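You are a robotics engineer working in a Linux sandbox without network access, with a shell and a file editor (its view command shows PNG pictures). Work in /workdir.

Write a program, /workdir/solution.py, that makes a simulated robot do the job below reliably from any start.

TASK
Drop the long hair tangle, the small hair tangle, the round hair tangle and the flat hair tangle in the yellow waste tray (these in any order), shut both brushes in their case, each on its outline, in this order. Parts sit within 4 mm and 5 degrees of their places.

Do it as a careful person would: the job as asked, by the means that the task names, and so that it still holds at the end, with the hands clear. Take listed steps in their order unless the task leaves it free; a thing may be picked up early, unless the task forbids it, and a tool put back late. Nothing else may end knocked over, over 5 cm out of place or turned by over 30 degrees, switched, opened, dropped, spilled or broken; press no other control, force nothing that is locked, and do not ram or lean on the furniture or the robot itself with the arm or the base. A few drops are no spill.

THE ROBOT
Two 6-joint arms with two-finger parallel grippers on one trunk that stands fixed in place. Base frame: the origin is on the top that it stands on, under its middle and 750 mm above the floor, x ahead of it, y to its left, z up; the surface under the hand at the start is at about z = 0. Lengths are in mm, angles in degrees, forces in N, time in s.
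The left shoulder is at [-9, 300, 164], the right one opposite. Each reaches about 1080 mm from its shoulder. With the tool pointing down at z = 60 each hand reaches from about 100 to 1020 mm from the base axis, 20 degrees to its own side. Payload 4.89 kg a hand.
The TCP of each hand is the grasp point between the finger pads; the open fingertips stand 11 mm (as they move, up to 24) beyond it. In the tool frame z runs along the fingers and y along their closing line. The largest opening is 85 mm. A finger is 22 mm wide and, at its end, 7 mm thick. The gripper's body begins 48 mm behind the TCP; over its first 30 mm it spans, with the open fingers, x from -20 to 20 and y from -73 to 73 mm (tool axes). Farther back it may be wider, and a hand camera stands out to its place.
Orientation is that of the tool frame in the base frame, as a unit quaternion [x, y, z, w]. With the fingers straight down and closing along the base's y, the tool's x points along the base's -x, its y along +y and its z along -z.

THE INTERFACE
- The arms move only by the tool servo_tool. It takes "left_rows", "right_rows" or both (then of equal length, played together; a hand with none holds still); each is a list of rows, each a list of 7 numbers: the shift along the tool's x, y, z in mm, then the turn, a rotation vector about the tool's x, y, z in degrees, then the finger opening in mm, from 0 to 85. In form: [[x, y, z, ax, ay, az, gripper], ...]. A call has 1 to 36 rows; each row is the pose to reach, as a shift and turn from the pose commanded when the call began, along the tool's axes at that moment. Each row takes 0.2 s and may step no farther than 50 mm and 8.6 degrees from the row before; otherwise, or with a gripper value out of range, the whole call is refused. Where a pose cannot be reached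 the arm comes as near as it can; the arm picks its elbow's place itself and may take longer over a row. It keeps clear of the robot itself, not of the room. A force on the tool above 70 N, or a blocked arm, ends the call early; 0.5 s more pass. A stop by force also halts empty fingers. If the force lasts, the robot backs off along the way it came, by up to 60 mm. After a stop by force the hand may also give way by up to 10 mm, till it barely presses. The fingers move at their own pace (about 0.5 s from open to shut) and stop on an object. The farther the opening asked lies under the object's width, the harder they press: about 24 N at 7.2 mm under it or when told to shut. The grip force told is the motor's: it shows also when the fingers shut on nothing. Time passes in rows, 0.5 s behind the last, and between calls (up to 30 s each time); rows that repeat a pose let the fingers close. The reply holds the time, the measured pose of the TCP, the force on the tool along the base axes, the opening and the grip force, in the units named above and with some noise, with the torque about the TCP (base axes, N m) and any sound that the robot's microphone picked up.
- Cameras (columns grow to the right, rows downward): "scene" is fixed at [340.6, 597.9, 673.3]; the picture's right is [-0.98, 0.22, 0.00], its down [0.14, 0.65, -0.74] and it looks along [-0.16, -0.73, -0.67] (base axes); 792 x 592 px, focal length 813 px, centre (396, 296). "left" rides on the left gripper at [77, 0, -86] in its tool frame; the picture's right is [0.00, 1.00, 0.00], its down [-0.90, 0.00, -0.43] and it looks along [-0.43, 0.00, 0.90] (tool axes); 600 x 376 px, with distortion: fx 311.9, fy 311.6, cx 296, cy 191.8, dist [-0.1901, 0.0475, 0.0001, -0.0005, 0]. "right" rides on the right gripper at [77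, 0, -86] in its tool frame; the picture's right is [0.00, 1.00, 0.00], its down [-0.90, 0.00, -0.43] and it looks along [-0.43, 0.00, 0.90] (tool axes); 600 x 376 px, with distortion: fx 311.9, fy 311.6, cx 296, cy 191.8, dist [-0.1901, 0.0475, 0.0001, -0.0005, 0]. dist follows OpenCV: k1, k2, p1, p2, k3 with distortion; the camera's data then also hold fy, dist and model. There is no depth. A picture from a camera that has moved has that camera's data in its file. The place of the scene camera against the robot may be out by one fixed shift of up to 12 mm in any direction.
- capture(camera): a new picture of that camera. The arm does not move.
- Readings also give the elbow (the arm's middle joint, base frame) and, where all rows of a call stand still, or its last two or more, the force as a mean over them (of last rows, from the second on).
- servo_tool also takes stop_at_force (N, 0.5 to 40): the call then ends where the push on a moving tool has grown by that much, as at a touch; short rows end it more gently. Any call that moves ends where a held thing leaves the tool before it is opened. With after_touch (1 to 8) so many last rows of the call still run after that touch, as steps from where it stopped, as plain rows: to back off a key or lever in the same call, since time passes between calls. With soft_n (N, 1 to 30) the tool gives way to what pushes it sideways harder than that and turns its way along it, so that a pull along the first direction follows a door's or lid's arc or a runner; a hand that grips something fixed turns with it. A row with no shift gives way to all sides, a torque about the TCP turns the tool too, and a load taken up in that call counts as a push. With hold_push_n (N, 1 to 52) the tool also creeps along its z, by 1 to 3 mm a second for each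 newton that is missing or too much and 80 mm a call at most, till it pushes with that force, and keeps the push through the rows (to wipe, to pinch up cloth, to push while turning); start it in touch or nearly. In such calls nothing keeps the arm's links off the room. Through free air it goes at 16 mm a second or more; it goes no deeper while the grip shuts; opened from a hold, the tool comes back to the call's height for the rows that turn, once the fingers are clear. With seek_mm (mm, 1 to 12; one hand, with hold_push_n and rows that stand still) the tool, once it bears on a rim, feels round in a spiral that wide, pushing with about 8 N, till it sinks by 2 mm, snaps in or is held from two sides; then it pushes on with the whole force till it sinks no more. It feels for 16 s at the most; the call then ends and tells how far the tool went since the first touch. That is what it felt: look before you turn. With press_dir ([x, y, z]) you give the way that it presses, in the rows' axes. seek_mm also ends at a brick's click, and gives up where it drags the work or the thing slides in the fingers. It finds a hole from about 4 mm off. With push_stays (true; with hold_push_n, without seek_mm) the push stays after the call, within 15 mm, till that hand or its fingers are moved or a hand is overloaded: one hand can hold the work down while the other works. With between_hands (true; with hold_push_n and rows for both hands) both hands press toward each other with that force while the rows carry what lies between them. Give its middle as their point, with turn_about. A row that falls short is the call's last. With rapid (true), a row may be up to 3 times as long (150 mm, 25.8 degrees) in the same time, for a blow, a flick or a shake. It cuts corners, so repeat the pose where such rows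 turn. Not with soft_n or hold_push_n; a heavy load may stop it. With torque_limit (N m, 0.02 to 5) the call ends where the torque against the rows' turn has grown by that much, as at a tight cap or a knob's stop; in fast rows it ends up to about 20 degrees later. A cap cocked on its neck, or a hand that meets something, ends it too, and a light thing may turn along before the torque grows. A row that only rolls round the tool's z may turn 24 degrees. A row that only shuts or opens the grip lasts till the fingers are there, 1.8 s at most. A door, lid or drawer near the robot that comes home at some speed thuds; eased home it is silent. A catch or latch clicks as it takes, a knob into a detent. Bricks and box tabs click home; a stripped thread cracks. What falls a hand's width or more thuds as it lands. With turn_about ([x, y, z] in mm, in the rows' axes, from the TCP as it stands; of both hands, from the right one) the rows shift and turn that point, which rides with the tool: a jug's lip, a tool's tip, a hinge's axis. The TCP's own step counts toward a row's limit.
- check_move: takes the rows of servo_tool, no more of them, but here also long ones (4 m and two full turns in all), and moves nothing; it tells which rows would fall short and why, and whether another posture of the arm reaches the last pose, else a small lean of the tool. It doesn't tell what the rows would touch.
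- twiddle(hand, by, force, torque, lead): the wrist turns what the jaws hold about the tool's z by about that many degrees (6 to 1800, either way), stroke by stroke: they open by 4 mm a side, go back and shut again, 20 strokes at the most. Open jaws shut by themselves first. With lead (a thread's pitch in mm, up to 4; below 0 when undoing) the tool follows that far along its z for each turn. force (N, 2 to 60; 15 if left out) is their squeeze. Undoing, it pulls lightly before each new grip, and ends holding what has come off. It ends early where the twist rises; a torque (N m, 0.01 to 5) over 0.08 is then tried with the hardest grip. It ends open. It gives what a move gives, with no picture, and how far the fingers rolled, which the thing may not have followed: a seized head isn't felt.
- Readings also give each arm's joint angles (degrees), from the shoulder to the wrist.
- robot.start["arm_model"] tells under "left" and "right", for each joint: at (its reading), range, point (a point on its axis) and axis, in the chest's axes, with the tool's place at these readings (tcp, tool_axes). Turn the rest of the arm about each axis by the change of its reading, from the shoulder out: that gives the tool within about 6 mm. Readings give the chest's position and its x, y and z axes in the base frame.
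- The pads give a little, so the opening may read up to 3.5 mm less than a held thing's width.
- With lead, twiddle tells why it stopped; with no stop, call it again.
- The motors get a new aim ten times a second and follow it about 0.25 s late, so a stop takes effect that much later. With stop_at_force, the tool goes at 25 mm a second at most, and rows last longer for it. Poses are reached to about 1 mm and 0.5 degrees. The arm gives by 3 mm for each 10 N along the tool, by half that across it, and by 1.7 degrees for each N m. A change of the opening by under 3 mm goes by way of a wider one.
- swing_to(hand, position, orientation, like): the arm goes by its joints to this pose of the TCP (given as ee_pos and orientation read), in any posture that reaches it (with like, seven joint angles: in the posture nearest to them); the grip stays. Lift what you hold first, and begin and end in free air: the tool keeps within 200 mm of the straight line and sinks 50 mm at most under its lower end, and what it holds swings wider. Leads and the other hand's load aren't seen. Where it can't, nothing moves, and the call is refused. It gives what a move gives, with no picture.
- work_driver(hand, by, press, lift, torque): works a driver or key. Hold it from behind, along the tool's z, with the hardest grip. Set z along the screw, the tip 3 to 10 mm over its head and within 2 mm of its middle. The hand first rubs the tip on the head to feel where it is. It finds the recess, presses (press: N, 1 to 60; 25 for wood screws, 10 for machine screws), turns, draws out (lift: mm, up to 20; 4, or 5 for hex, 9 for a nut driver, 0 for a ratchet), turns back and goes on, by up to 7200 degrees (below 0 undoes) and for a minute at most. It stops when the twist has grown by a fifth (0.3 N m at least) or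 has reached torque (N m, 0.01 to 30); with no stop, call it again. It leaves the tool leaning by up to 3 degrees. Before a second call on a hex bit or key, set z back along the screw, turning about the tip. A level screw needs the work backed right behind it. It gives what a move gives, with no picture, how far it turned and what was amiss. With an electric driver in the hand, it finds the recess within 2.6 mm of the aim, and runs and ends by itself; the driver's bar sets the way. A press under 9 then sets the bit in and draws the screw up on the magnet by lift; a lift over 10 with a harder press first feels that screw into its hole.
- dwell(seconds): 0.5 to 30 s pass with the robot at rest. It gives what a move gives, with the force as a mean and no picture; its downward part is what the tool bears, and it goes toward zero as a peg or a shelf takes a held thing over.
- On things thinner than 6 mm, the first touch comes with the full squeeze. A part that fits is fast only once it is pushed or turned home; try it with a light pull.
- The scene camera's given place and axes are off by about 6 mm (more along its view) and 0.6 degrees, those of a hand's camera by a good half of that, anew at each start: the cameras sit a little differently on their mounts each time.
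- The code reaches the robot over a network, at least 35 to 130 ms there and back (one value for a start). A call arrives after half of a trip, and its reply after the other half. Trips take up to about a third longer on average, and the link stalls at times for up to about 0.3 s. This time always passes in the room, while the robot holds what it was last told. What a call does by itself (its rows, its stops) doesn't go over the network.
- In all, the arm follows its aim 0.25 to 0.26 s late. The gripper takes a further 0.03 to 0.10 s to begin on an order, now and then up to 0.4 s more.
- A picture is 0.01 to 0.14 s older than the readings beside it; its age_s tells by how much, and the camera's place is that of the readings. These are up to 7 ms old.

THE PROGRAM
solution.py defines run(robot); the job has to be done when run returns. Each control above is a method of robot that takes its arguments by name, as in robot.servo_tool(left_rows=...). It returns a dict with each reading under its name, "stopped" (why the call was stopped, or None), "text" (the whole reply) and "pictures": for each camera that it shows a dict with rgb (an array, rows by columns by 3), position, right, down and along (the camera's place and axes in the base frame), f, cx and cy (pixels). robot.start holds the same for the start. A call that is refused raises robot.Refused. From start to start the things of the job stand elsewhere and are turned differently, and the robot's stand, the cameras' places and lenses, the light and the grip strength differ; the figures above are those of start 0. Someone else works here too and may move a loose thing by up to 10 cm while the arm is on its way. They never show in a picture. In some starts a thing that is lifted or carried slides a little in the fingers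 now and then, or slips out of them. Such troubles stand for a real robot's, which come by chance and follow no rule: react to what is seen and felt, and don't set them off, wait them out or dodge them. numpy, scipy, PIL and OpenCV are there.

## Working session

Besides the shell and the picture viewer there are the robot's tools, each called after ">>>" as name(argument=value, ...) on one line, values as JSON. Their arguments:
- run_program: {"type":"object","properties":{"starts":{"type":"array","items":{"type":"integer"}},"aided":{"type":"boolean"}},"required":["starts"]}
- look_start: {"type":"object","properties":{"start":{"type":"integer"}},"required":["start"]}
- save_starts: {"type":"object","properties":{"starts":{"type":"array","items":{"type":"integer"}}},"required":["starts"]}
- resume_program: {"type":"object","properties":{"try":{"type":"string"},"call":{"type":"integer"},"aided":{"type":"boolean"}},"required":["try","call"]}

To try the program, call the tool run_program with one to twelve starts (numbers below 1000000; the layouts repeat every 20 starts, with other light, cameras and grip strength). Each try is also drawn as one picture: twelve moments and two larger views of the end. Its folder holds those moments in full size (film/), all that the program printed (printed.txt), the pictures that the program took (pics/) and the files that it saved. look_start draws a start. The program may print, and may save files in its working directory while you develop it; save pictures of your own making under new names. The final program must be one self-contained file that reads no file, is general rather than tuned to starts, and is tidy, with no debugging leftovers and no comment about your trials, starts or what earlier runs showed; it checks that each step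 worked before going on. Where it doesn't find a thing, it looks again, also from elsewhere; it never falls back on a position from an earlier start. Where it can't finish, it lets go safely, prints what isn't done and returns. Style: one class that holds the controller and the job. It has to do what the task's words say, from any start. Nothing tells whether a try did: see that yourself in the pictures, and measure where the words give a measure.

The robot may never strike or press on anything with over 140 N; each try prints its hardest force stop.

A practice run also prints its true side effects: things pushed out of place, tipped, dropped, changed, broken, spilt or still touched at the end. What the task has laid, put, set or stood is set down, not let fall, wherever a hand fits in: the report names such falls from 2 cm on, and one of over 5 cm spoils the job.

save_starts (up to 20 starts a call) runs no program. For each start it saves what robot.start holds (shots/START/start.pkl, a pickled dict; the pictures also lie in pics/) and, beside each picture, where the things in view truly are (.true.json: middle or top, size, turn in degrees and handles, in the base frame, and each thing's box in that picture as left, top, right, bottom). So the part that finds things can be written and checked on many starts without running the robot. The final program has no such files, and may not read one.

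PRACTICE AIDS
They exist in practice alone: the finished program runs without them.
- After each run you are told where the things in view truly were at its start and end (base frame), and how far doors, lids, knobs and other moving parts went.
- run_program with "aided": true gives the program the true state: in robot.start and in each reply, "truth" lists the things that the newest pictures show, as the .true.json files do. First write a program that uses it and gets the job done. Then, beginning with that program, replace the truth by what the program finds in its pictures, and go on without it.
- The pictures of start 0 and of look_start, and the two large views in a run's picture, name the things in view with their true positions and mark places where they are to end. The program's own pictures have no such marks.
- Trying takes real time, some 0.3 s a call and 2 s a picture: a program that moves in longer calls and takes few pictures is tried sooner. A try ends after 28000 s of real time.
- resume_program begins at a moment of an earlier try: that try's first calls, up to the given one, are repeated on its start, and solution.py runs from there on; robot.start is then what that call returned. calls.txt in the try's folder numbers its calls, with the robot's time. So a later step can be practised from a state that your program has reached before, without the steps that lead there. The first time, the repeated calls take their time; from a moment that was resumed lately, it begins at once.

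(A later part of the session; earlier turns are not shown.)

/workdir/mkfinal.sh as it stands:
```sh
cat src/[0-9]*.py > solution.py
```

```bash
cd /workdir && sh mkfinal.sh && wc -l solution.py && awk 'length>140' solution.py | wc -l && python3 -m pyflakes solution.py 2>&1 | head; sed -n 1,420p solution.py
```

```text
1508 solution.py
0
python3.13: No module named pyflakes
"""Pluck the hair tangles off two brushes into the waste tray, then shut the brushes in their case."""
import contextlib
import itertools

import cv2
import numpy as np
from scipy import ndimage
from scipy.optimize import least_squares
from scipy.spatial.transform import Rotation

HANDS = ("left", "right")
UP = np.array([0.0, 0.0, 1.0])

# The arm (mm): side offset of the wrist, upper arm, forearm, wrist link, wrist centre to TCP.
OFFSET, UPPER, FORE, WRIST, TOOL = 134.0, 425.0, 392.0, 100.0, 242.0
# Balls (x, y, z, radius) around the robot's mast: its foot, the plate on that, and the leaning pole.
MAST = np.array([(0, 0, 15, 50), (0, 0, 60, 40)] + [(x, 0, 92, 30) for x in (-95, -55, -15, 25)]
                + [(x, y, 92, 11) for x in (42, 57) for y in (-19, -6, 6, 19)]
                + [(-10 - 0.207 * h, 0, 94 + h, 22) for h in range(20, 900, 30)], float)
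# Where the parts of an arm begin in its list of balls, the two balls round its camera, and how many there are without a load.
UPPER_ARM, FOREARM, WRIST_LINK, GRIPPER, FINGERS, CAMERA, BALLS = 6, 18, 27, 37, 51, [39, 40], 57
# From the counter's front edge to the wall, and the height that an empty hand travels above (mm).
COUNTER_DEPTH, CRUISE = 400.0, 65.0

# A brush (mm, along it from its middle, head ahead): where it is gripped, and its heights.
BRUSHES = ("mint", "pink")
OTHER = dict(zip(HANDS + BRUSHES, HANDS[::-1] + BRUSHES[::-1]))
NECK, HANDLE_TOP, BRISTLE_TOP = -13.0, 13.5, 28.7
GRIP_WIDTH = {NECK: 19.0, -82.0: 35.0, 62.0: 42.0}
HANDLE = np.array([(-111.5, 4), (-110, 8.5), (-106.5, 12.7), (-102, 15.3), (-95, 17), (-82, 17.7), (-70, 16.9), (-55, 14.9), (-30.5, 10.6)])
HEAD = np.array([(0, 9.4), (8, 12), (16, 15.7), (22, 17.3), (90, 17.5)])
BAND, HOLE = (-30.5, 0.0), -96.7
OUTLINE = np.array([(-112, 0.5), (-111, 3.6), (-108, 7.1), (-102, 10.9), (-94, 13.9), (-84, 16.1), (-75, 17.2), (-66, 17.5), (-57, 17.2),
                    (-48, 16.1), (-38, 13.9), (-30, 10.9), (-25, 8.6), (10.5, 8.6), (11.3, 13), (13.4, 16.1), (16.5, 18.2), (20.5, 19),
                    (102, 19), (106, 18.2), (109.1, 16.1), (111.2, 13), (112, 9)])
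# A tangle trails strands that stay caught in the bristles until it has been drawn this far.
TANGLES, DRAW = 4, 150.0
# Where in the tray (mm, from its middle) the tangles are let go, one after the other.
DROP_POINTS = ((22, 34), (-22, -34), (-22, 34), (22, -34))

# The case (mm, from its middle toward the latch side): outlines, hinge, and the tab on the lid.
OUTLINE_SIDE = {"mint": -35.0, "pink": 35.0}
CASE_FLOOR, HINGE, HINGE_Z, LID_TOP = 4.0, -81.0, 24.0, 43.3
TAB_REACH, TAB_RISE, TAB_WIDTH = 167.5, 4.0, 44.0
LID_OPEN, LID_FLAT, LID_UPRIGHT, LID_AJAR = 176.0, 150.0, 82.0, 6.0
# How high a brush lies that has dropped across the case's wall.
ASTRIDE = 17.0

# Tints (log red/green, log blue/green, log brightness against the counter): their middle and their spread.
TINTS = {"mint": ((-0.075, -0.01, -0.3), (0.04, 0.07, 0.9)), "pink": ((0.17, -0.04, -0.3), (0.08, 0.08, 0.9)),
         "mint outline": ((-0.25, -0.06, -0.3), (0.11, 0.12, 0.9)), "pink outline": ((0.36, 0.03, -0.3), (0.13, 0.1, 0.9)),
         "navy": ((-0.1, 0.2, -1.2), (0.1, 0.12, 1.2)), "yellow": ((0.22, -0.75, -0.6), (0.2, 0.35, 1.3)),
         "dark": ((0.1, -0.1, -1.4), (0.6, 0.6, 1.0))}


class Trouble(Exception):
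    """A step that did not work out."""


class BrushJob:
    """Controller for the two arms, and the job that they do."""

    def __init__(self, robot):
        self.robot = robot
        self.now = dict(robot.start)
        chest = np.array(robot.start["chest position"], float)
        model = robot.start["arm_model"]
        self.base = {h: chest + model[h]["point"][0] for h in HANDS}
        self.limits = {h: np.radians(np.delete(np.array(model[h]["range"], float), 2, axis=0)) for h in HANDS}
        self.aim = {h: self.pose(h) for h in HANDS}
        self.doubt = {h: 0.5 for h in HANDS}
        self.opening = {h: min(85.0, self.now[h + "_grip_width"]) for h in HANDS}
        self.load = {h: None for h in HANDS}
        # Poses (x, y, yaw, z, tilt) of the loose things, the case's tilt being its lid's; and those of brushes in the case.
        self.things, self.seats = {}, {}
        self.wall, self.busy = 590.0, 250.0
        self.carried, self.picked_at = None, None
        self.pinching = self.clicked = self.shut = False
        self.binned = self.setbacks = 0
        self.pinched_at, self.doubted, self.hair_seen, self.case_shift = [], [], np.False_, np.zeros(5)
        self.rest = {"left": (np.array([400.0, 300, 420]), self.attitude(0)), "right": (np.array([250.0, -760, 330]), self.attitude(45))}
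        self.mount, self.mount_error, self.white = {}, {hand: np.zeros(6) for hand in HANDS}, {}
        for hand in HANDS:
            picture, (p, R) = robot.start["pictures"][hand], self.pose(hand)
            axes = np.array([picture["right"], picture["down"], picture["along"]], float) @ R
            self.mount[hand] = (picture["position"] - p) @ R, axes, self.lens(picture), np.array(picture["rgb"].shape[1::-1])
        self.rng = np.random.default_rng(0)

    # ------------------------------------------------------------------ geometry

    @staticmethod
    def heading(angle):
        """Level unit vector at this angle (degrees) from the base's x."""
        a = np.radians(angle)
        return np.stack([np.cos(a), np.sin(a), np.zeros_like(a)], -1)

    @staticmethod
    def wrap(angle):
        return (angle + 180.0) % 360.0 - 180.0

    @classmethod
    def attitude(cls, yaw, lean=0.0, toward=0.0):
        """Tool axes: fingers down, camera opposite to the heading yaw, then leant to point toward a heading."""
        yaw, lean, toward = np.broadcast_arrays(*(np.asarray(v, float) for v in (yaw, lean, toward)))
        down = np.stack([-cls.heading(yaw), cls.heading(yaw + 90), -UP * np.ones(yaw.shape + (1,))], -1)
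        turn = cls.heading(toward - 90) * np.radians(lean)[..., None]
        return Rotation.from_rotvec(turn.reshape(-1, 3)).as_matrix().reshape(down.shape) @ down

    @staticmethod
    def tip(opening):
        """How far the fingertips stand beyond the TCP at this opening."""
        return np.interp(opening, [0, 12, 30, 40, 50, 60, 70, 85], [23.8, 24.1, 23.5, 22.5, 20.9, 18.8, 16.2, 11.0])

    def joints(self, hand, p, R):
        """Joint angles (radians) for tool poses in the working posture, and how far (degrees) they are from a limit."""
        side = 1.0 if hand == "right" else -1.0
        t = R[..., 2]
        w = p - TOOL * t - self.base[hand]
        rho = np.hypot(w[..., 0], w[..., 1])
        psi = np.arctan2(w[..., 1], w[..., 0]) - side * np.arcsin(np.minimum(OFFSET / rho, 1))
        e, n = self.heading(np.degrees(psi)), self.heading(np.degrees(psi) + 90)
        q5 = np.arccos(np.clip(side * (t * n).sum(-1), -1, 1))
        beta = np.arctan2(-(t * e).sum(-1), -t[..., 2])
        link = e * np.cos(beta)[..., None] - UP * np.sin(beta)[..., None]
        r, z = (w * e).sum(-1) - WRIST * np.cos(beta), w[..., 2] + WRIST * np.sin(beta)
        q3 = np.arccos(np.clip((r * r + z * z - UPPER ** 2 - FORE ** 2) / (2 * UPPER * FORE), -1, 1))
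        q1 = np.arctan2(r, z) - np.arctan2(FORE * np.sin(q3), UPPER + FORE * np.cos(q3))
        q6 = np.arctan2(side * (np.cross(-link, R[..., 0]) * t).sum(-1), -(link * R[..., 0]).sum(-1))
        q = np.stack([side * psi, q1, q3, q1 + q3 - beta, q5, q6], -1)
        low, high = self.limits[hand].T + np.radians([[0, 0, 14, 0, 188, 0], [0, 0, 0, 0, -8, 0]])
        slack = np.degrees(np.minimum(q - low, high - q).min(-1))
        return q, np.minimum(slack, (rho - OFFSET - 25) / 3)

    def linkage(self, hand, q):
        """Elbow, wrist joint, wrist centre, side axis, wrist link and tool pose for joint angles."""
        side = 1.0 if hand == "right" else -1.0
        psi = np.degrees(side * q[..., 0])
        e, n = self.heading(psi), side * self.heading(psi + 90)
        q1, q3, q4, q5, q6 = (q[..., k, None] for k in range(1, 6))
        beta = q1 + q3 - q4
        elbow = self.base[hand] + UPPER * (e * np.sin(q1) + UP * np.cos(q1))
        wrist = elbow + FORE * (e * np.sin(q1 + q3) + UP * np.cos(q1 + q3))
        link = e * np.cos(beta) - UP * np.sin(beta)
        t = n * np.cos(q5) - (UP * np.cos(beta) + e * np.sin(beta)) * np.sin(q5)
        x = -link * np.cos(q6) - side * np.cross(t, link) * np.sin(q6)
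        centre = wrist + OFFSET * n + WRIST * link
        return elbow, wrist, centre, n, link, centre + TOOL * t, np.stack([x, np.cross(t, x), t], -1)

    def hand_balls(self, opening):
        """Balls (x, y, z, radius in the tool frame) around the gripper and its camera; the last six are the fingers."""
        half, tip = opening / 2, self.tip(opening)
        balls = [(0, 0, -150, 41), (0, 0, -118, 41), (80, 0, -98, 23), (50, 0, -114, 13), (-46, 0, -88, 22),
                 (-46, 0, -112, 22), (0, 18, -76, 27), (0, -18, -76, 27)]
        for s in (1, -1):
            balls += [(0, s * (42 + 0.2 * half), -60 - 0.5 * half, 20), (0, s * (24 + 0.8 * half), tip - 62, 20),
                      (0, s * (half + 14), tip - 46, 18)]
        for s in (1, -1):
            balls += [(0, s * (half + 4), tip - 24, 13), (5, s * (half + 3), tip - 7, 7), (-5, s * (half + 3), tip - 7, 7)]
        return np.array(balls, float)

    def body(self, hand, q, opening=None, berth=1.0):
        """Centres and radii of balls around the whole arm, from the foot to the fingers and what they carry.

        With berth, the links' balls take in the distance that the robot keeps from itself. Several openings give the hand at each.
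        """
        elbow, wrist, centre, n, link, p, R = self.linkage(hand, q)
        foot = self.base[hand] + 0 * n
        bars = [(foot - 135 * UP, foot + 10 * UP, 3, 68, 26), (foot + 70 * n, foot + 158 * n, 3, 62, 26),
                (foot + 138 * n + (elbow - foot) / 8, elbow + 138 * n, 8, 51, 26), (elbow + 15 * n, elbow + 150 * n, 4, 60, 12),
                (elbow + 7 * n + (wrist - elbow) / 9, wrist + 7 * n, 9, 42, 12), (wrist - 15 * n, wrist + 95 * n, 4, 43, 4),
                (centre - 118 * link, centre - 40 * link, 3, 43, 4), (centre - 20 * R[..., 2], centre + 58 * R[..., 2], 3, 43, 0)]
        balls = np.vstack([self.hand_balls(each) for each in np.unique(self.opening[hand] if opening is None else opening)])
        if self.load[hand] is not None:
            balls = np.vstack([balls, self.load[hand]])
        centres = [a + (b - a) * k for a, b, count, *_ in bars for k in np.linspace(0, 1, count)]
        centres = np.concatenate([np.stack(centres, -2), p[..., None, :] + balls[:, :3] @ np.swapaxes(R, -1, -2)], -2)
        return centres, np.concatenate([[r + berth * more for _, _, count, r, more in bars for _ in range(count)], balls[:, 3]])

    @staticmethod
    def gap(a, ra, b, rb):
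        """Least distance between two sets of balls."""
        d2 = (a * a).sum(-1)[..., :, None] + (b * b).sum(-1)[..., None, :] - 2 * a @ np.swapaxes(b, -1, -2)
        return (np.sqrt(np.maximum(d2, 0)) - ra[:, None] - rb).min((-1, -2))

    def box_gap(self, points, box):
        """Distance of points from an upright box (x, y, yaw, half length, half width, height) on the counter."""
        x, y, yaw, length, width, height = box
        d = points - [x, y, 0]
        out = np.stack([abs(d @ self.heading(yaw)) - length, abs(d @ self.heading(yaw + 90)) - width, d[..., 2] - height], -1)
        return np.linalg.norm(np.maximum(out, 0), axis=-1) + np.minimum(out.max(-1), 0)

    def clearance(self, hand, q, opening=None, touch=(), other=True):
        """Room (mm) left around an arm at these joint angles; its fingers and load may meet the things in touch."""
        c, r = self.body(hand, q, opening)
        gaps = [self.gap(c[..., WRIST_LINK:, :], r[WRIST_LINK:], c[..., :UPPER_ARM + 6, :], r[:UPPER_ARM + 6]) - 5,
                self.gap(c[..., GRIPPER:, :], r[GRIPPER:], c[..., FOREARM:WRIST_LINK + 1, :], r[FOREARM:WRIST_LINK + 1]) + 20,
                self.gap(c[..., FOREARM:, :], r[FOREARM:], MAST[:, :3], MAST[:, 3]),
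                (self.wall - c[..., 0] - r).min(-1)]
        if other:
            mate = OTHER[hand]
            gaps.append(self.gap(c, r, *(self.body(mate, self.angles(mate)) if other is True else other)))
        for name, box in self.obstacles():
            part = slice(FOREARM, FINGERS if name in touch else None)
            gaps.append((self.box_gap(c[..., part, :], box) - r[part]).min(-1))
        return np.min(gaps, axis=0)

    def room(self, hand, p, R, **how):
        """Clearance at tool poses; negative where they are out of reach."""
        q, slack = self.joints(hand, np.asarray(p, float), R)
        return np.minimum(self.clearance(hand, q, **how), 4 * slack - 4)

    # ------------------------------------------------------------------ moving

    def pose(self, hand):
        return np.array(self.now[hand + "_ee_pos"], float), Rotation.from_quat(self.now[hand + "_orientation"]).as_matrix()

    def angles(self, hand):
        return self.joints(hand, *self.aim[hand])[0]

    def width(self, hand):
        return self.now[hand + "_grip_width"]

    def call(self, control, **arguments):
        try:
            reply = getattr(self.robot, control)(**arguments)
        except self.robot.Refused as refusal:
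            raise Trouble(f"{control} was refused: {refusal}") from refusal
        self.now.update(reply)
        self.clicked = self.clicked or "click" in str(reply.get("heard"))
        return reply

    def play(self, hand, poses, openings=None, **options):
        """Run one hand through poses, a row each. Returns why it was stopped, or None."""
        poses = list(poses)
        openings = [self.opening[hand]] * len(poses) if openings is None else list(openings)
        while poses:
            p0, R0 = self.aim[hand]
            rows = []
            for (p, R), opening in zip(poses[:36], openings):
                turn = Rotation.from_matrix(R0.T @ R).as_rotvec(degrees=True)
                if rows and np.linalg.norm(turn) > 120:
                    break
                rows.append([float(v) for v in (*(R0.T @ (p - p0)), *turn, np.clip(opening, 0, 85))])
            reply = self.call("servo_tool", **{hand + "_rows": rows}, **options)
            self.opening[hand] = rows[-1][6]
            goal, (p, R) = poses[len(rows) - 1], self.pose(hand)
            miss = np.linalg.norm(goal[0] - p)
            if reply["stopped"] or "hold_push_n" in options or miss > 8:
                self.aim[hand], self.doubt[hand] = (p, R), 1.0
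                return reply["stopped"] or (None if "hold_push_n" in options else "fell short")
            # The commanded pose is not told, so after a stop it is learnt again from moves in free air.
            free = np.linalg.norm(self.now[hand + "_wrist_force"]) < 2.5 and np.abs(rows[-1][:6]).max() > 1
            gain = self.doubt[hand] / (self.doubt[hand] + 1) if free else 0.0
            self.doubt[hand] *= 1 - gain
            self.aim[hand] = self.between(goal, (p, R), gain)
            poses, openings = poses[len(rows):], openings[len(rows):]
        return None

    @staticmethod
    def between(a, b, k):
        turn = Rotation.from_matrix(a[1].T @ b[1]).as_rotvec()
        return a[0] + (b[0] - a[0]) * k, a[1] @ Rotation.from_rotvec(turn * k).as_matrix()

    def line(self, a, b, step, turn=6.0):
        angle = np.degrees(Rotation.from_matrix(a[1].T @ b[1]).magnitude())
        count = int(max(1, np.ceil(np.linalg.norm(b[0] - a[0]) / step), np.ceil(angle / turn)))
        return [self.between(a, b, k / count) for k in range(1, count + 1)]

    def move(self, hand, p, R=None, step=15.0, opening=None, **options):
        """Go in a straight line, step mm a row."""
        goal = np.asarray(p, float), self.aim[hand][1] if R is None else R
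        poses = self.line(self.aim[hand], goal, step) + [goal]
        return self.play(hand, poses, None if opening is None else [opening] * len(poses), **options)

    def rise(self, hand, by, step=12.0):
        return self.move(hand, self.aim[hand][0] + by * UP, step=step)

    def grip(self, hand, opening):
        """Open or shut the fingers in place, and return the width that they stop at."""
        self.play(hand, [self.aim[hand]] * 2, [opening] * 2)
        return self.width(hand)

    def leg(self, hand, qa, qb, straight):
        """Joint angles along the way between two postures, with the tool going straight or as the joints take it."""
        k = np.linspace(0, 1, int(np.degrees(np.abs(qb - qa).max()) / 1.5) + 8)[:, None]
        q = qa + (qb - qa) * k
        p, R = self.linkage(hand, q)[5:]
        return self.joints(hand, p[0] + (p[-1] - p[0]) * k, R)[0] if straight else q

    def grow_trees(self, hand, ends, clear):
        """Postures that link two ends by clear legs, found by growing a random tree from each; or None."""
        trees = [[(q, None)] for q in ends]

        def extend(tree, target):
            near = int(np.argmin([np.linalg.norm((q - target) * [3, 3, 2, 1, 1, 0.6]) for q, _ in tree]))
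            way = self.leg(hand, tree[near][0], target, False)
            count = int(np.append(clear(way), False).argmin())
            if count > 2:
                tree.append((way[-1 if count == len(way) else count * 3 // 4], near))
            return count > 2, count == len(way)

        def branch(tree):
            nodes = [tree[-1]]
            while nodes[-1][1] is not None:
                nodes.append(tree[nodes[-1][1]])
            return [q for q, _ in nodes]

        for n in range(1200):
            own, other = trees[n % 2], trees[1 - n % 2]
            spread = np.array([0.3, 0.2, 0.25, 0.4, 0.4, 0.6]) * (1 + n / 800)
            target = ends[0] + (ends[1] - ends[0]) * self.rng.uniform(0, 1, 6) + self.rng.normal(0, spread)
            if extend(own, target)[0] and extend(other, own[-1][0])[1]:
                return branch(trees[0])[::-1] + branch(trees[1])[1:]
        return None

    def route(self, hand, p, R, opening, margin=22.0):
        """Legs of a clear way to a pose: direct, over the top, or round what is in between.

        Away from its ends, the way also leads above all that may have been moved on the counter; only a brush is carried low.
        """
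        def height(q):
            c, r = self.body(hand, q, opening)
            return (c[..., 2] - r)[..., FOREARM:].min(-1)

        ends = np.array([self.angles(hand), self.joints(hand, p, R)[0]])
        end_places, end_axes = self.linkage(hand, ends)[5:]
        end_room, end_height = self.room(hand, end_places, end_axes, opening=opening), height(ends)
        cruise = CRUISE if self.load[hand] is None else 0.0

        def clear(q):
            at, axes = self.linkage(hand, q)[5:]
            far = np.linalg.norm(at[:, None] - end_places, axis=-1)
            roomy = self.room(hand, at, axes, opening=opening) >= np.minimum(margin, (end_room - 3 + 0.08 * far).min(1))
            high = height(q) >= np.minimum(cruise, (end_height - 6 + 0.1 * far).min(1))
            smooth = np.abs(np.diff(q, axis=0, prepend=q[:1])).max(1) < 0.25
            return roomy & high & smooth & (np.abs(self.joints(hand, at, axes)[0] - q).max(1) < 0.01)

        def link(postures):
            """Legs through these postures, leaving out those that a short cut saves."""
            for k, straight in itertools.product(range(len(postures) - 1, 0, -1), (True, False)):
                way = self.leg(hand, postures[0], postures[k], straight)
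                if clear(way).all():
                    rest = link(postures[k:]) if k < len(postures) - 1 else []
                    return None if rest is None else [way] + rest
            return None

        for by in (25, 60, 110, 170):
            raised = np.column_stack([end_places[:, :2], np.full(2, end_places[:, 2].max() + by)])
            legs = link([ends[0], *self.joints(hand, raised, end_axes)[0], ends[1]])
            if legs:
                return legs
        postures = self.grow_trees(hand, ends, clear) if end_room.min() > -10 else None
        legs = postures and link(postures)
        if not legs:
            raise Trouble(f"no clear way for the {hand} hand")
        return legs

    def travel(self, hand, p, R, opening=None, step=36.0, make_way=True, keep_off=30.0):
        """Go to a pose through free air by a clear way; the other arm makes way if need be."""
        p = np.asarray(p, float)
        opening = self.opening[hand] if opening is None else opening
        openings, mate = (opening, self.opening[hand]), OTHER[hand]
        arrived = self.body(hand, self.joints(hand, p, R)[0], opening)
        make_way = make_way and self.gap(*arrived, *self.parked(hand)) > -15
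        if make_way and self.gap(*arrived, *self.body(mate, self.angles(mate))) < keep_off:
            self.park(mate, False)
        if self.gap(*arrived, *self.body(mate, self.angles(mate))) < -15:
            raise Trouble(f"the {mate} arm is in the way")
        try:
            legs = self.route(hand, p, R, openings)
        except Trouble:
            if not make_way:
                raise
            self.park(mate, False)
            legs = self.route(hand, p, R, openings)
        poses = []
        for q in legs:
            at, axes = self.linkage(hand, q)[5:]
            turns = np.degrees(Rotation.from_matrix(np.swapaxes(axes[:-1], 1, 2) @ axes[1:]).magnitude())
            cost = np.max([np.linalg.norm(np.diff(at, axis=0), axis=1) / step, turns / (step / 5.2),
                           np.degrees(np.abs(np.diff(q, axis=0)).max(1)) / 9], axis=0)
            cost = np.concatenate([[0], np.cumsum(cost + 1e-6)])
            marks = np.concatenate([[0.4], np.arange(1.2, cost[-1] - 0.5, 1.0), [cost[-1] - 0.3, cost[-1]]])
            q = np.stack([np.interp(np.sort(marks), cost, column) for column in q.T], -1)
            poses += zip(*self.linkage(hand, q)[5:])
        stopped = self.play(hand, poses + [(p, R)], [opening] * (len(poses) + 1))
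        if stopped:
            raise Trouble(f"the {hand} hand was stopped on its way: {stopped}")

    # ------------------------------------------------------------------ what stands where

    def place(self, spot, along=0.0, across=0.0, z=0.0):
        """Point given in the frame of a thing at spot (x, y, yaw)."""
        along, across, z = (np.asarray(v, float)[..., None] for v in (along, across, z))
        return np.array([spot[0], spot[1], 0.0]) + along * self.heading(spot[2]) + across * self.heading(spot[2] + 90) + z * UP

    def relative(self, pose, spot):
        """A pose (x, y, yaw, z, tilt) in the frame of a thing at spot."""
        off = self.place(pose) - self.place(spot)
        return np.array([off @ self.heading(spot[2]), off @ self.heading(spot[2] + 90), self.wrap(pose[2] - spot[2]), *pose[3:]])

    def outline_pose(self, colour):
        """Where a brush is laid on its outline: a millimetre back, which leaves its bristles room at the wall."""
        case = self.things["case"]
        return np.array([*self.place(case, OUTLINE_SIDE[colour], -1)[:2], case[2] + 90, CASE_FLOOR, 0.0])

    def lying_on(self, outline):
        """The loose brush that covers an outline or is on its way there, or None."""
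        goal = self.outline_pose(outline)
        return next((name for name in BRUSHES if name in self.things and np.linalg.norm((self.things[name] - goal)[:2]) < 25), None)

    @property
    def lid(self):
        return min(self.things["case"][4], LID_OPEN) if "case" in self.things else LID_OPEN

    def obstacles(self):
        """Named boxes that the arms keep off."""
        boxes = [("counter", (0, 0, 0, 3000, 3000, -8))]
        for name, spot in self.things.items():
            if name == "tray":
```

```bash
cd /workdir && sed -n 420,800p solution.py
```

```text
            if name == "tray":
                parts = [(0, 0, 60, 80, 35)]
            elif name == "case":
                cos, sin, _ = self.heading(self.lid)
                parts = [(0, 0, 80, 118, 24)]
                parts += [(HINGE + (far - 43) * cos - 10 * sin, 0, 43 * abs(cos) + 14 * sin, 118, HINGE_Z + far * sin + 20 * max(cos, 0))
                          for far in (85, 170)]
                parts += [(OUTLINE_SIDE[colour], 66, 18, 46, 34) for colour in self.seats]
            else:
                parts = [] if name == self.carried else [(67, 0, 45, 24, spot[3] + 36), (-45, 0, 67, 18, spot[3] + 14)]
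            boxes += [(name, (*self.place(spot, along, across)[:2], spot[2], *size)) for along, across, *size in parts]
        # The toiletries stand to the left of the case, the taller ones farther off.
        return boxes + [("toiletries", (450, self.busy + start + 500, 0, 300, 500, height))
                        for start, height in ((20, 20), (170, 130), (320, 300))]

    def park(self, hand, make_way=True):
        p, R = self.rest[hand]
        if np.linalg.norm(self.aim[hand][0] - p) > 10:
            self.travel(hand, p, R, make_way=make_way)

    def parked(self, hand):
        """Balls around the other arm as it stands when parked."""
        mate = OTHER[hand]
        return self.body(mate, self.joints(mate, *self.rest[mate])[0], 85)

    # ------------------------------------------------------------------ cameras

    def snap(self, hand):
        """Take a picture with a hand's camera."""
        picture, balls = self.call("capture", camera=hand)["pictures"][hand], [MAST]
        for arm in HANDS:
            c, r = self.body(arm, self.joints(arm, *self.pose(arm))[0], self.width(arm), berth=0)
            balls.append(np.delete(np.column_stack([c, r])[:BALLS], CAMERA if arm == hand else [], axis=0))
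        axes = np.array([picture["right"], picture["down"], picture["along"]], float)
        return self.develop(dict(camera=hand, rgb=np.asarray(picture["rgb"])[..., :3], at=np.array(picture["position"], float),
                                 axes=axes, lens=self.lens(picture), balls=np.vstack(balls)))

    def develop(self, view):
        """Add the tint of each pixel to a view, with NaN where the robot is in the way.

        A tint is log red/green, log blue/green and log brightness, against the counter's white.
        """
        rgb = cv2.GaussianBlur(view["rgb"].astype(np.float32), (0, 0), 0.8)
        (rows, columns), (fx, fy, cx, cy, *bend), (at, axes) = rgb.shape[:2], view["lens"], self.eye(view)
        grid = np.stack(np.meshgrid(np.arange(1.5, columns, 4), np.arange(1.5, rows, 4)), -1)
        rays = cv2.undistortPoints(grid.reshape(-1, 1, 2), np.array([[fx, 0, cx], [0, fy, cy], [0, 0, 1]]), np.array(bend))
        rays = np.column_stack([rays[:, 0], np.ones(len(rays))]) @ axes
        ends = at + rays * (at[2] - 20) / np.maximum(-rays[:, 2:], 0.05)
        blocked = self.hidden(at, ends, view["balls"][:, :3], view["balls"][:, 3] + 1).reshape(grid.shape[:2])
        blocked = cv2.resize(blocked.astype(np.float32), (columns, rows)) > 0.3
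        if view["camera"] not in self.white:
            free = rgb[~blocked]
            self.white[view["camera"]] = np.median(free[free.sum(1) >= np.percentile(free.sum(1), 65)], axis=0)
        logs = np.log(rgb / self.white[view["camera"]] + 0.03)
        tint = np.dstack([logs[..., 0] - logs[..., 1], logs[..., 2] - logs[..., 1], logs.mean(2)])
        return dict(view, tint=np.where(blocked[..., None], np.nan, tint))

    @staticmethod
    def lens(picture):
        return np.array([picture["f"], picture.get("fy", picture["f"]), picture["cx"], picture["cy"],
                         *np.asarray(picture.get("dist", np.zeros(5)), float)[:5]])

    def eye(self, view, error=None):
        """Place and axes of a view's camera, with the error of its mount taken out."""
        error = self.mount_error[view["camera"]] if error is None else error
        return view["at"] + error[:3] @ view["axes"], Rotation.from_rotvec(error[3:], degrees=True).as_matrix().T @ view["axes"]

    @staticmethod
    def pixels(lens, c):
        """Pixels of points given in the camera's frame; far outside the picture for those that it cannot see."""
        fx, fy, cx, cy, k1, k2, p1, p2, k3 = lens
        depth = np.maximum(c[..., 2], 1e-3)
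        x, y = c[..., 0] / depth, c[..., 1] / depth
        r = np.minimum(x * x + y * y, 4.0)
        bend = 1 + r * (k1 + r * (k2 + r * k3))
        uv = np.stack([fx * (x * bend + 2 * p1 * x * y + p2 * (r + 2 * x * x)) + cx,
                       fy * (y * bend + p1 * (r + 2 * y * y) + 2 * p2 * x * y) + cy], -1)
        return np.where((r < 4.0)[..., None], uv, -1000.0)

    def project(self, view, points, error=None):
        at, axes = self.eye(view, error)
        return self.pixels(view["lens"], (points - at) @ axes.T)

    def sample(self, view, points):
        """Tints that a view shows at these points."""
        where = self.project(view, points).reshape(-1, 2).T[::-1]
        return np.stack([ndimage.map_coordinates(view["tint"][..., k], where, order=1, cval=np.nan) for k in range(3)],
                        -1).reshape(points.shape)

    @staticmethod
    def hidden(eye, points, centres, radii):
        """Whether balls stand between an eye and each point."""
        rays, to = points - eye[..., None, :], centres - eye[..., None, :]
        length = np.linalg.norm(rays, axis=-1)[..., None]
        along = np.minimum(rays @ np.swapaxes(to, -1, -2) / length, length)
        off = (to * to).sum(-1)[..., None, :] - 2 * along * (rays @ np.swapaxes(to, -1, -2) / length) + along ** 2
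        return ((off < radii ** 2) & (along > 0)).any(-1)

    def vantage(self, hand, points, height, yaws, shun=(), slant=(0, 0)):
        """Tool pose from which a hand's camera sees points best, about this high and at this slant (x, y) above them."""
        opening = self.viewing_grip(hand)
        choices = itertools.product(yaws, ((25, 0), (8, 0), (40, 0), (35, 50), (35, -50)), (-0.3, 0, 0.3), (-0.3, 0, 0.3))
        yaw, lean, swing, dx, dy = np.array([(a, *b, c, d) for a, b, c, d in choices], float).T
        R = self.attitude(yaw, lean, yaw + 180 + swing)
        eye = points.mean(0) + height * np.column_stack([dx, dy, np.ones_like(dx)])
        mount, axes, lens, size = self.mount[hand]
        p = eye - R @ mount
        fits = self.room(hand, p, R, opening=opening, other=self.parked(hand)) > 24
        for used in shun:
            fits &= np.linalg.norm(p - used, axis=1) > 50
        if not fits.any():
            raise Trouble(f"the {hand} hand finds no place to look from")
        p, R, eye, aside = p[fits], R[fits], eye[fits], np.hypot(dx - slant[0], dy - slant[1])[fits]
        q = self.joints(hand, p, R)[0]
        c, r = self.body(hand, q, opening, berth=0)
        keep = np.delete(np.arange(BALLS), CAMERA)
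        uv = self.pixels(lens, (points - eye[:, None]) @ R @ axes.T)
        seen = ((uv > 12) & (uv < size - 12)).all(-1) & ~self.hidden(eye, points, c[:, keep], r[keep] + 3)
        score = 10 * seen.mean(1) - 2 * aside - 0.25 * np.abs(q - self.angles(hand)).max(1) - np.abs(uv - size / 2).mean((1, 2)) / 400
        return p[score.argmax()], R[score.argmax()]

    def viewing_grip(self, hand):
        """The fingers open out of the camera's way, unless they pinch hair."""
        return 0.0 if hand == "right" and self.pinching else 85.0

    def look(self, hand, points, height, yaws, **wishes):
        """Take a hand's camera to where it sees these points, and return the view."""
        self.travel(hand, *self.vantage(hand, points, height, yaws, **wishes), self.viewing_grip(hand))
        return self.snap(hand)

    # ------------------------------------------------------------------ fitting shapes to pictures

    @staticmethod
    def rim(corners, low, high, contrast, centre=(0.0, 0.0), step=2.5):
        """Edges of an upright wall along a line of corners that has the thing on its left.

        A row holds a point, the outward normals of the two faces that meet there, and the change of tint to expect inward.
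        """
        corners = np.array(corners, float) + centre
        run = np.concatenate([[0], np.cumsum(np.linalg.norm(np.diff(corners, axis=0), axis=1))])
        marks = np.linspace(0, run[-1], int(np.ceil(run[-1] / step)) + 1)
        ends = np.column_stack([np.interp(marks, run, column) for column in corners.T])
        (x, y), (dx, dy) = (ends[1:] + ends[:-1]).T / 2, np.diff(ends, axis=0).T
        length, zero = np.hypot(dx, dy), np.zeros_like(x)
        return np.vstack([np.column_stack([x, y, zero + z, dy / length, -dx / length, zero, zero, zero, zero + cap,
                                           np.tile(contrast, (len(x), 1))]) for z, cap in ((low, -1), (high, 1))])

    @staticmethod
    def mirrored(half):
        """Closed line of corners from the half widths of a shape along its axis."""
        half = np.array(half, float)
        return np.vstack([half * [1, -1], half[::-1], half[:1] * [1, -1]])

    @classmethod
    def rounded(cls, length, width, radius):
        """Closed line of corners round a rectangle of these half sizes with round corners."""
        a = np.radians(np.linspace(0, 90, 6))
        end = np.column_stack([length - radius + radius * np.sin(a), width - radius + radius * np.cos(a)])
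        return cls.mirrored(np.vstack([end[::-1] * [-1, 1], end]))

    @staticmethod
    def turned(edges, turn, about=(0, 0, 0), shift=(0, 0, 0)):
        """Edges turned by a rotation vector (degrees) about a point, then shifted."""
        R = Rotation.from_rotvec(turn, degrees=True).as_matrix().T
        return np.hstack([(edges[:, :3] - about) @ R + about + shift, edges[:, 3:6] @ R, edges[:, 6:9] @ R, edges[:, 9:]])

    def shape(self, name, pose):
        """Edges of a thing in its own frame: those that stay, and those that tilt (a whole brush, or the case's lid)."""
        none = np.zeros((0, 12))
        if name == "tray":
            return self.rim(self.rounded(59.5, 79.7, 15), 7, 32.5, (0, -1.5, 0), step=4), none
        if name in BRUSHES:
            # A brush stands out from the counter by its colour, from the dark top before it and from the case by its brightness.
            colour, bright = np.array({"mint": ((-14, -5, 0), (2.5, 0, 1)), "pink": ((6, 0, 0), (-2, 0, 1))}[name])
            contrast, head = (bright, HEAD[:3]) if pose[3] > 2 else (colour, HEAD)
            sides = np.vstack([self.rim(side, 5.5, 8.5, contrast)
                               for side in (np.vstack([HANDLE[::-1], HANDLE * [1, -1]]), head * [1, -1], head[::-1])])
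            if pose[3] <= 2:
                sides[self.place(pose, sides[:, 0], sides[:, 1])[:, 0] < self.wall - COUNTER_DEPTH, 9:] = 0.3 * colour + (0, 0, 0.9)
            return none, np.vstack([sides, self.rim([(BAND[0], -8), (BAND[0], 8)], 13, 13, colour, step=1),
                                    self.rim([(BAND[1], 7), (BAND[1], -7)], 13, 13, colour, step=1),
                                    self.rim(self.rounded(4.8, 4.8, 4.8), 13, 13, (0, 0, -1.5), (HOLE, 0), step=1.5)])
        outline = np.vstack([self.rim(self.mirrored(OUTLINE), CASE_FLOOR, CASE_FLOOR, (0, 0, 1.3)),
                             self.rim(self.rounded(4, 4, 4), CASE_FLOOR, CASE_FLOOR, (0, 0, -1.3), (HOLE, 0), step=1.5)])
        inside = [self.turned(outline, (0, 0, 90), shift=(side, 0, 0)) for colour, side in OUTLINE_SIDE.items()
                  if colour not in self.seats and not self.lying_on(colour)]
        if name == "outlines":
            return np.vstack(inside), none
        if pose[4] > 70:
            lip = self.rim(self.rounded(75.7, 114.4, 2), 23, 23, (0, 0, -1), step=4)
            inside += [lip[lip[:, 0] > -70]] + [self.posed(colour, self.shape(colour, seat), seat) for colour, seat in self.seats.items()]
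        base, lid = (self.rim(self.rounded(78.7, 117.4, 10.5), *heights, (-2.5, 2.5, -0.3), step=4) for heights in ((1, 22), (25.5, 42.5)))
        lid = lid[np.abs(lid[:, 1]) > TAB_WIDTH / 2 + 4]
        if pose[4] < LID_AJAR:
            return base[base[:, 8] < 0], lid[lid[:, 8] > 0]
        return none if name == "lid" else np.vstack([base[base[:, 0] > -70]] + inside), lid[lid[:, 0] > -70]

    def posed(self, name, shape, pose):
        """Edges of a shape at a pose: x, y, yaw, z and tilt."""
        about = (NECK, 0, 7) if name in BRUSHES else (HINGE, 0, HINGE_Z)
        edges = np.vstack([shape[0], self.turned(shape[1], (0, -pose[4], 0), about)])
        return self.turned(edges, (0, 0, pose[2]), shift=(pose[0], pose[1], pose[3]))

    def trace(self, view, edges, reach, focus=0.4):
        """Look for edges within reach (mm) of where a view should show them; focus favours the nearer ones.

        Returns which edges are in sight, and for those how clear and how far off they are, and in which plane through the camera.
        """
        at, axes = self.eye(view)
        back = at - edges[:, :3]
        sides = (edges[:, 3:6] * back).sum(1) > 0, (edges[:, 6:9] * back).sum(1) > 0
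        index = np.flatnonzero(sides[0] != sides[1])
        edges, back = edges[index], back[index]
        tangent = np.cross(edges[:, 3:6], edges[:, 6:9])
        out = np.cross(tangent, back)
        out *= (np.sign((out * (edges[:, 3:6] + edges[:, 6:9])).sum(1)) / np.linalg.norm(out, axis=1))[:, None]
        steps, pixel = np.linspace(-reach, reach, 41), np.linalg.norm(back, axis=1)[:, None] / view["lens"][0]
        inner, outer = (self.sample(view, edges[:, None, :3] + (steps + k * pixel)[..., None] * out[:, None]) for k in (-1.6, 1.6))
        rise = ((inner - outer) * edges[:, None, 9:]).sum(-1)
        best = np.nan_to_num(rise * np.exp(-focus * (steps / reach) ** 2), nan=-9).argmax(1)
        planes = np.cross(steps[best, None] * out - back, tangent) @ axes.T
        planes /= np.linalg.norm(planes, axis=1)[:, None]
        seen = ~np.isnan(rise[:, 15:26]).any(1)
        return index[seen], rise[np.arange(len(best)), best][seen], steps[best][seen], planes[seen]

    def fit(self, name, views, pose, give, reaches=(8, 4, 3, 2.5), calibrate=False):
        """Move a pose by about give at most (along, across, yaw, z, tilt), till the thing's edges lie on those in the views.

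        Returns the pose and its agreement with the views.
        With calibrate, the error of the camera's mount is fitted too.
        """
        shape, camera = self.shape(name, pose), views[0]["camera"]
        first = np.concatenate([pose, self.mount_error[camera]])
        give = np.concatenate([give, np.array([2, 2, 4, 0.3, 0.3, 0.3]) * calibrate])
        free, amounts = np.flatnonzero(give), np.zeros(np.count_nonzero(give))

        def state(amounts):
            values = first.copy()
            values[free] += give[free] * amounts
            values[:2] = self.place(first, *(values - first)[:2])[:2]
            return values

        def misfit(amounts):
            values = state(amounts)
            points, parts = self.posed(name, shape, values[:5])[:, :3], []
            for view, (index, clear, _, planes) in zip(views, traces):
                at, axes = self.eye(view, values[5:] if calibrate else None)
                off = (((points[index] - at) @ axes.T) * planes).sum(1) / (0.5 + 0.25 * reach)
                parts.append(np.clip(2 * clear - 0.4, 0, 1) * np.sign(off) * np.sqrt(np.log1p(off * off)))
            return np.concatenate(parts + [amounts])

        for reach in reaches:
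            traces = [self.trace(view, self.posed(name, shape, state(amounts)[:5]), reach) for view in views]
            amounts = least_squares(misfit, amounts, method="lm").x
            self.mount_error[camera] = state(amounts)[5:]
        return state(amounts)[:5], *self.agreement(name, views, state(amounts)[:5])

    def agreement(self, name, views, pose, slack=1.8):
        """How many edges of a thing at a pose are in sight, and the share of them found in the direction where it is least."""
        shape, weights, found = self.shape(name, pose), [], []
        for view in views:
            index, clear, off, _ = self.trace(view, self.posed(name, shape, pose), 2 * slack, 1.5)
            weights.append(np.vstack(shape)[index, 3:5] ** 2)
            found.append((clear > 0.3) & (np.abs(off) < slack))
        weights = np.vstack(weights)
        return len(weights), ((np.concatenate(found) @ weights + 2) / (weights.sum(0) + 4)).min()

    def top_view(self, views, spot, length, width, z, cell):
        """Tints on a level grid of these half sizes round a spot, as the mean of the views; and the grid's points."""
        points = self.place(spot, *np.meshgrid(np.arange(-length, length + 0.1, cell), np.arange(-width, width + 0.1, cell)), z)
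        tints = np.array([self.sample(view, points) for view in views])
        count = (~np.isnan(tints)).sum(0)
        return np.where(count > 0, np.nansum(tints, 0) / np.maximum(count, 1), np.nan).astype(np.float32), points

    def patches(self, name):
        """Rough look of a thing from above: tint, weight, middle and half sizes of patches, each painted over the earlier ones."""
        if name == "tray":
            return [("yellow", -1, 0, 0, 85, 105), ("yellow", 0, 0, 0, 68, 88), ("yellow", 1, 0, 0, 56, 76)]
        if name in BRUSHES:
            return [(name, -0.6, -68, 0, 68, 38), (name, 0, -58, 0, 60, 23), (name, 1, -70, 0, 36, 13), (name, -1.5, -15, 0, 10, 9),
                    (name, 1, 12, 0, 9, 10), ("dark", 0.3, 66, 0, 38, 14)]
        patches = [("navy", 0.1, -164, 0, 72, 110)] if self.lid >= LID_FLAT else []
        for colour, side in OUTLINE_SIDE.items():
            tint = colour if colour in self.seats else colour + " outline"
            patches += [(tint, -0.4, side, 0, 36, 135), (tint, 0, side, 0, 23, 118),
                        (tint, 1, side, -66, 12, 34), (tint, 1, side, 60, 14, 46)]
        return patches

    def search(self, name, views, region, least):
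        """The likeliest spots for a thing in a region (x, y, half length, half width), by its colours."""
        tint, points = self.top_view(views, (*region[:2], 0), *region[2:], {"tray": 22, "case": 6}.get(name, 14), 4)
        patches, half = self.patches(name), 260 if name == "case" else 140
        kinds = sorted({patch[0] for patch in patches})
        likeness = [np.nan_to_num(1 / (1 + (((tint - TINTS[kind][0]) / TINTS[kind][1]) ** 2).sum(-1) ** 2)) for kind in kinds]
        x, y = np.meshgrid(*[np.arange(-half, half + 1, 4)] * 2)
        yaws, scores = np.arange(-180, 0 if name == "tray" else 180, 4), []
        for cos, sin, _ in self.heading(yaws):
            kernels = np.zeros((len(kinds), *x.shape))
            for kind, weight, along, across, length, width in patches:
                kernels[kinds.index(kind)][(abs(x * cos + y * sin - along) <= length) & (abs(y * cos - x * sin - across) <= width)] = weight
            kernels /= kernels[kernels > 0].sum()
            scores.append(sum(cv2.filter2D(like, -1, kernel, borderType=cv2.BORDER_CONSTANT) for like, kernel in zip(likeness, kernels)))
        scores = np.array(scores, np.float32)
        peaks = np.argwhere((scores == ndimage.maximum_filter(scores, 9, mode="wrap")) & (scores > max(least, 0.7 * scores.max())))
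        peaks = sorted(map(tuple, peaks), key=lambda peak: -scores[peak])[:4]
        return [(*points[row, column, :2], yaws[k]) for k, row, column in peaks]

    def counter_edge(self, views):
        """How far ahead the dark top that the robot stands on meets the light counter."""
        tint, points = self.top_view(views, (250, -300, 0), 200, 500, 0, 4)
        light = np.nan_to_num(np.clip(tint[..., 2], -0.7, -0.3), nan=-0.5).mean(0)
        return points[0, np.convolve(np.diff(light), np.bartlett(15), "same").argmax(), 0]

    @staticmethod
    def blobs(mask, points, least):
        """Middles of the parts of a mask that have at least so many cells, the largest first."""
        labels, count = ndimage.label(mask)
        parts = sorted((points[labels == k] for k in range(1, count + 1)), key=len, reverse=True)
        return [part.mean(0) for part in parts if len(part) >= least]

    def hair_on(self, colour, view):
        """Where along a brush the tangles sit, from its neck to its tip."""
        spot = self.things[colour]
        tint, points = self.top_view([view], (*self.place(spot, 64)[:2], spot[2]), 56, 20, spot[3] + 31, 1)
        if np.isnan(tint[8:-8, 14:-20]).mean() > 0.02:
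            raise Trouble(f"the head of the {colour} brush is hidden")
        brown = cv2.GaussianBlur(np.nan_to_num(-tint[..., 1]), (0, 0), 2.5)
        hair = brown > np.maximum(0.135, 0.6 * ndimage.maximum_filter(brown, 31))
        places = [self.relative((*point[:2], 0), spot) for point in self.blobs(hair, points, 25)]
        alongs = np.sort([along for along, across, _ in places if along < 100 and abs(across) < 16])
        return [group.mean() for group in np.split(alongs, np.flatnonzero(np.diff(alongs) > 16) + 1) if len(group)]

    def loose_hair(self, view, near, reach):
        """Tangles that lie outside the tray within reach of a point: they are brown, and much darker than what is around them."""
        tint, points = self.top_view([view], (*near[:2], 0), reach + 40, reach + 40, 5, 1)
        red, blue, light = cv2.split(cv2.GaussianBlur(np.nan_to_num(tint), (0, 0), 2))
        dark = cv2.morphologyEx(light, cv2.MORPH_BLACKHAT, np.ones((61, 61), np.uint8))
        hair = (red > 0.1) & (blue < -0.09) & (blue > -2.2 * red) & (dark > 0.7) & (points[..., 0] < self.wall - 10)
        for z in (0, 15, 30):
            hair &= self.box_gap(points + (view["at"] - points) * z / view["at"][2], (*self.things["tray"][:3], 61, 81, 45)) > 0
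        return [point for point in self.blobs(hair, points, 20) if np.abs(point - near)[:2].max() < reach]

    def hair_in_tray(self, view):
        """Which square millimetres of the tray's floor hair covers, away from the shadows of its walls."""
        tint = self.top_view([view], self.things["tray"], 62, 82, 8, 1)[0]
        tint = cv2.GaussianBlur(np.where(np.isnan(tint), np.nanmedian(tint, axis=(0, 1)), tint), (0, 0), 1)
        red, dark = (cv2.morphologyEx(part, cv2.MORPH_TOPHAT, np.ones((35, 35), np.uint8)) for part in (tint[..., 0], -tint[..., 2]))
        return ((red > 0.05) & (dark > 0.35))[25:-25, 25:-25]

    # ------------------------------------------------------------------ looking

    def survey(self):
        """Find all things roughly, from high above; where one is missing, look again from other places."""
        views, missing = [], [name for name in ("case", "tray", *BRUSHES) if name not in self.seats]
        # A raised lid hides the colours that mark the case from afar, so then only a close look can find it.
        if self.lid < LID_FLAT:
            missing.remove("case")
        for stations, yaws in (((("left", 60), ("right", -620), ("right", -300)), (0,)),
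                               ((("left", 250), ("left", -120), ("right", -780), ("right", -460), ("right", -150)), (-50, 50))):
            for hand, y in stations:
                self.park(OTHER[hand], hand == "right")
                points = np.array([(x, y + dy, 0.0) for x in (120, 300, 480, 560) for dy in (-300, -100, 100, 300)])
                views.append(self.look(hand, points, 480, yaws))
            self.wall = self.counter_edge(views) + COUNTER_DEPTH
            for name in list(missing):
                spots = self.search(name, views, (330, -280, 330, 720), 0.45)
                if spots:
                    missing.remove(name)
                    guess, known = self.guess(name, spots[0]), self.things.get(name)
                    if known is None or np.abs(guess - known)[:3].max() > 12:
                        self.things[name] = guess
            if not missing:
                break
        else:
            raise Trouble("could not find: " + ", ".join(missing))
        # The toiletries begin beyond the case and its open lid.
        self.busy = self.place(self.things["case"], [80, 80, -250, -250], [118, -118, 118, -118])[:, 1].max()

    def guess(self, name, spot):
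        """Pose of a thing at a spot, with its yaw as near as may be to the one it had."""
        x, y, yaw = spot
```

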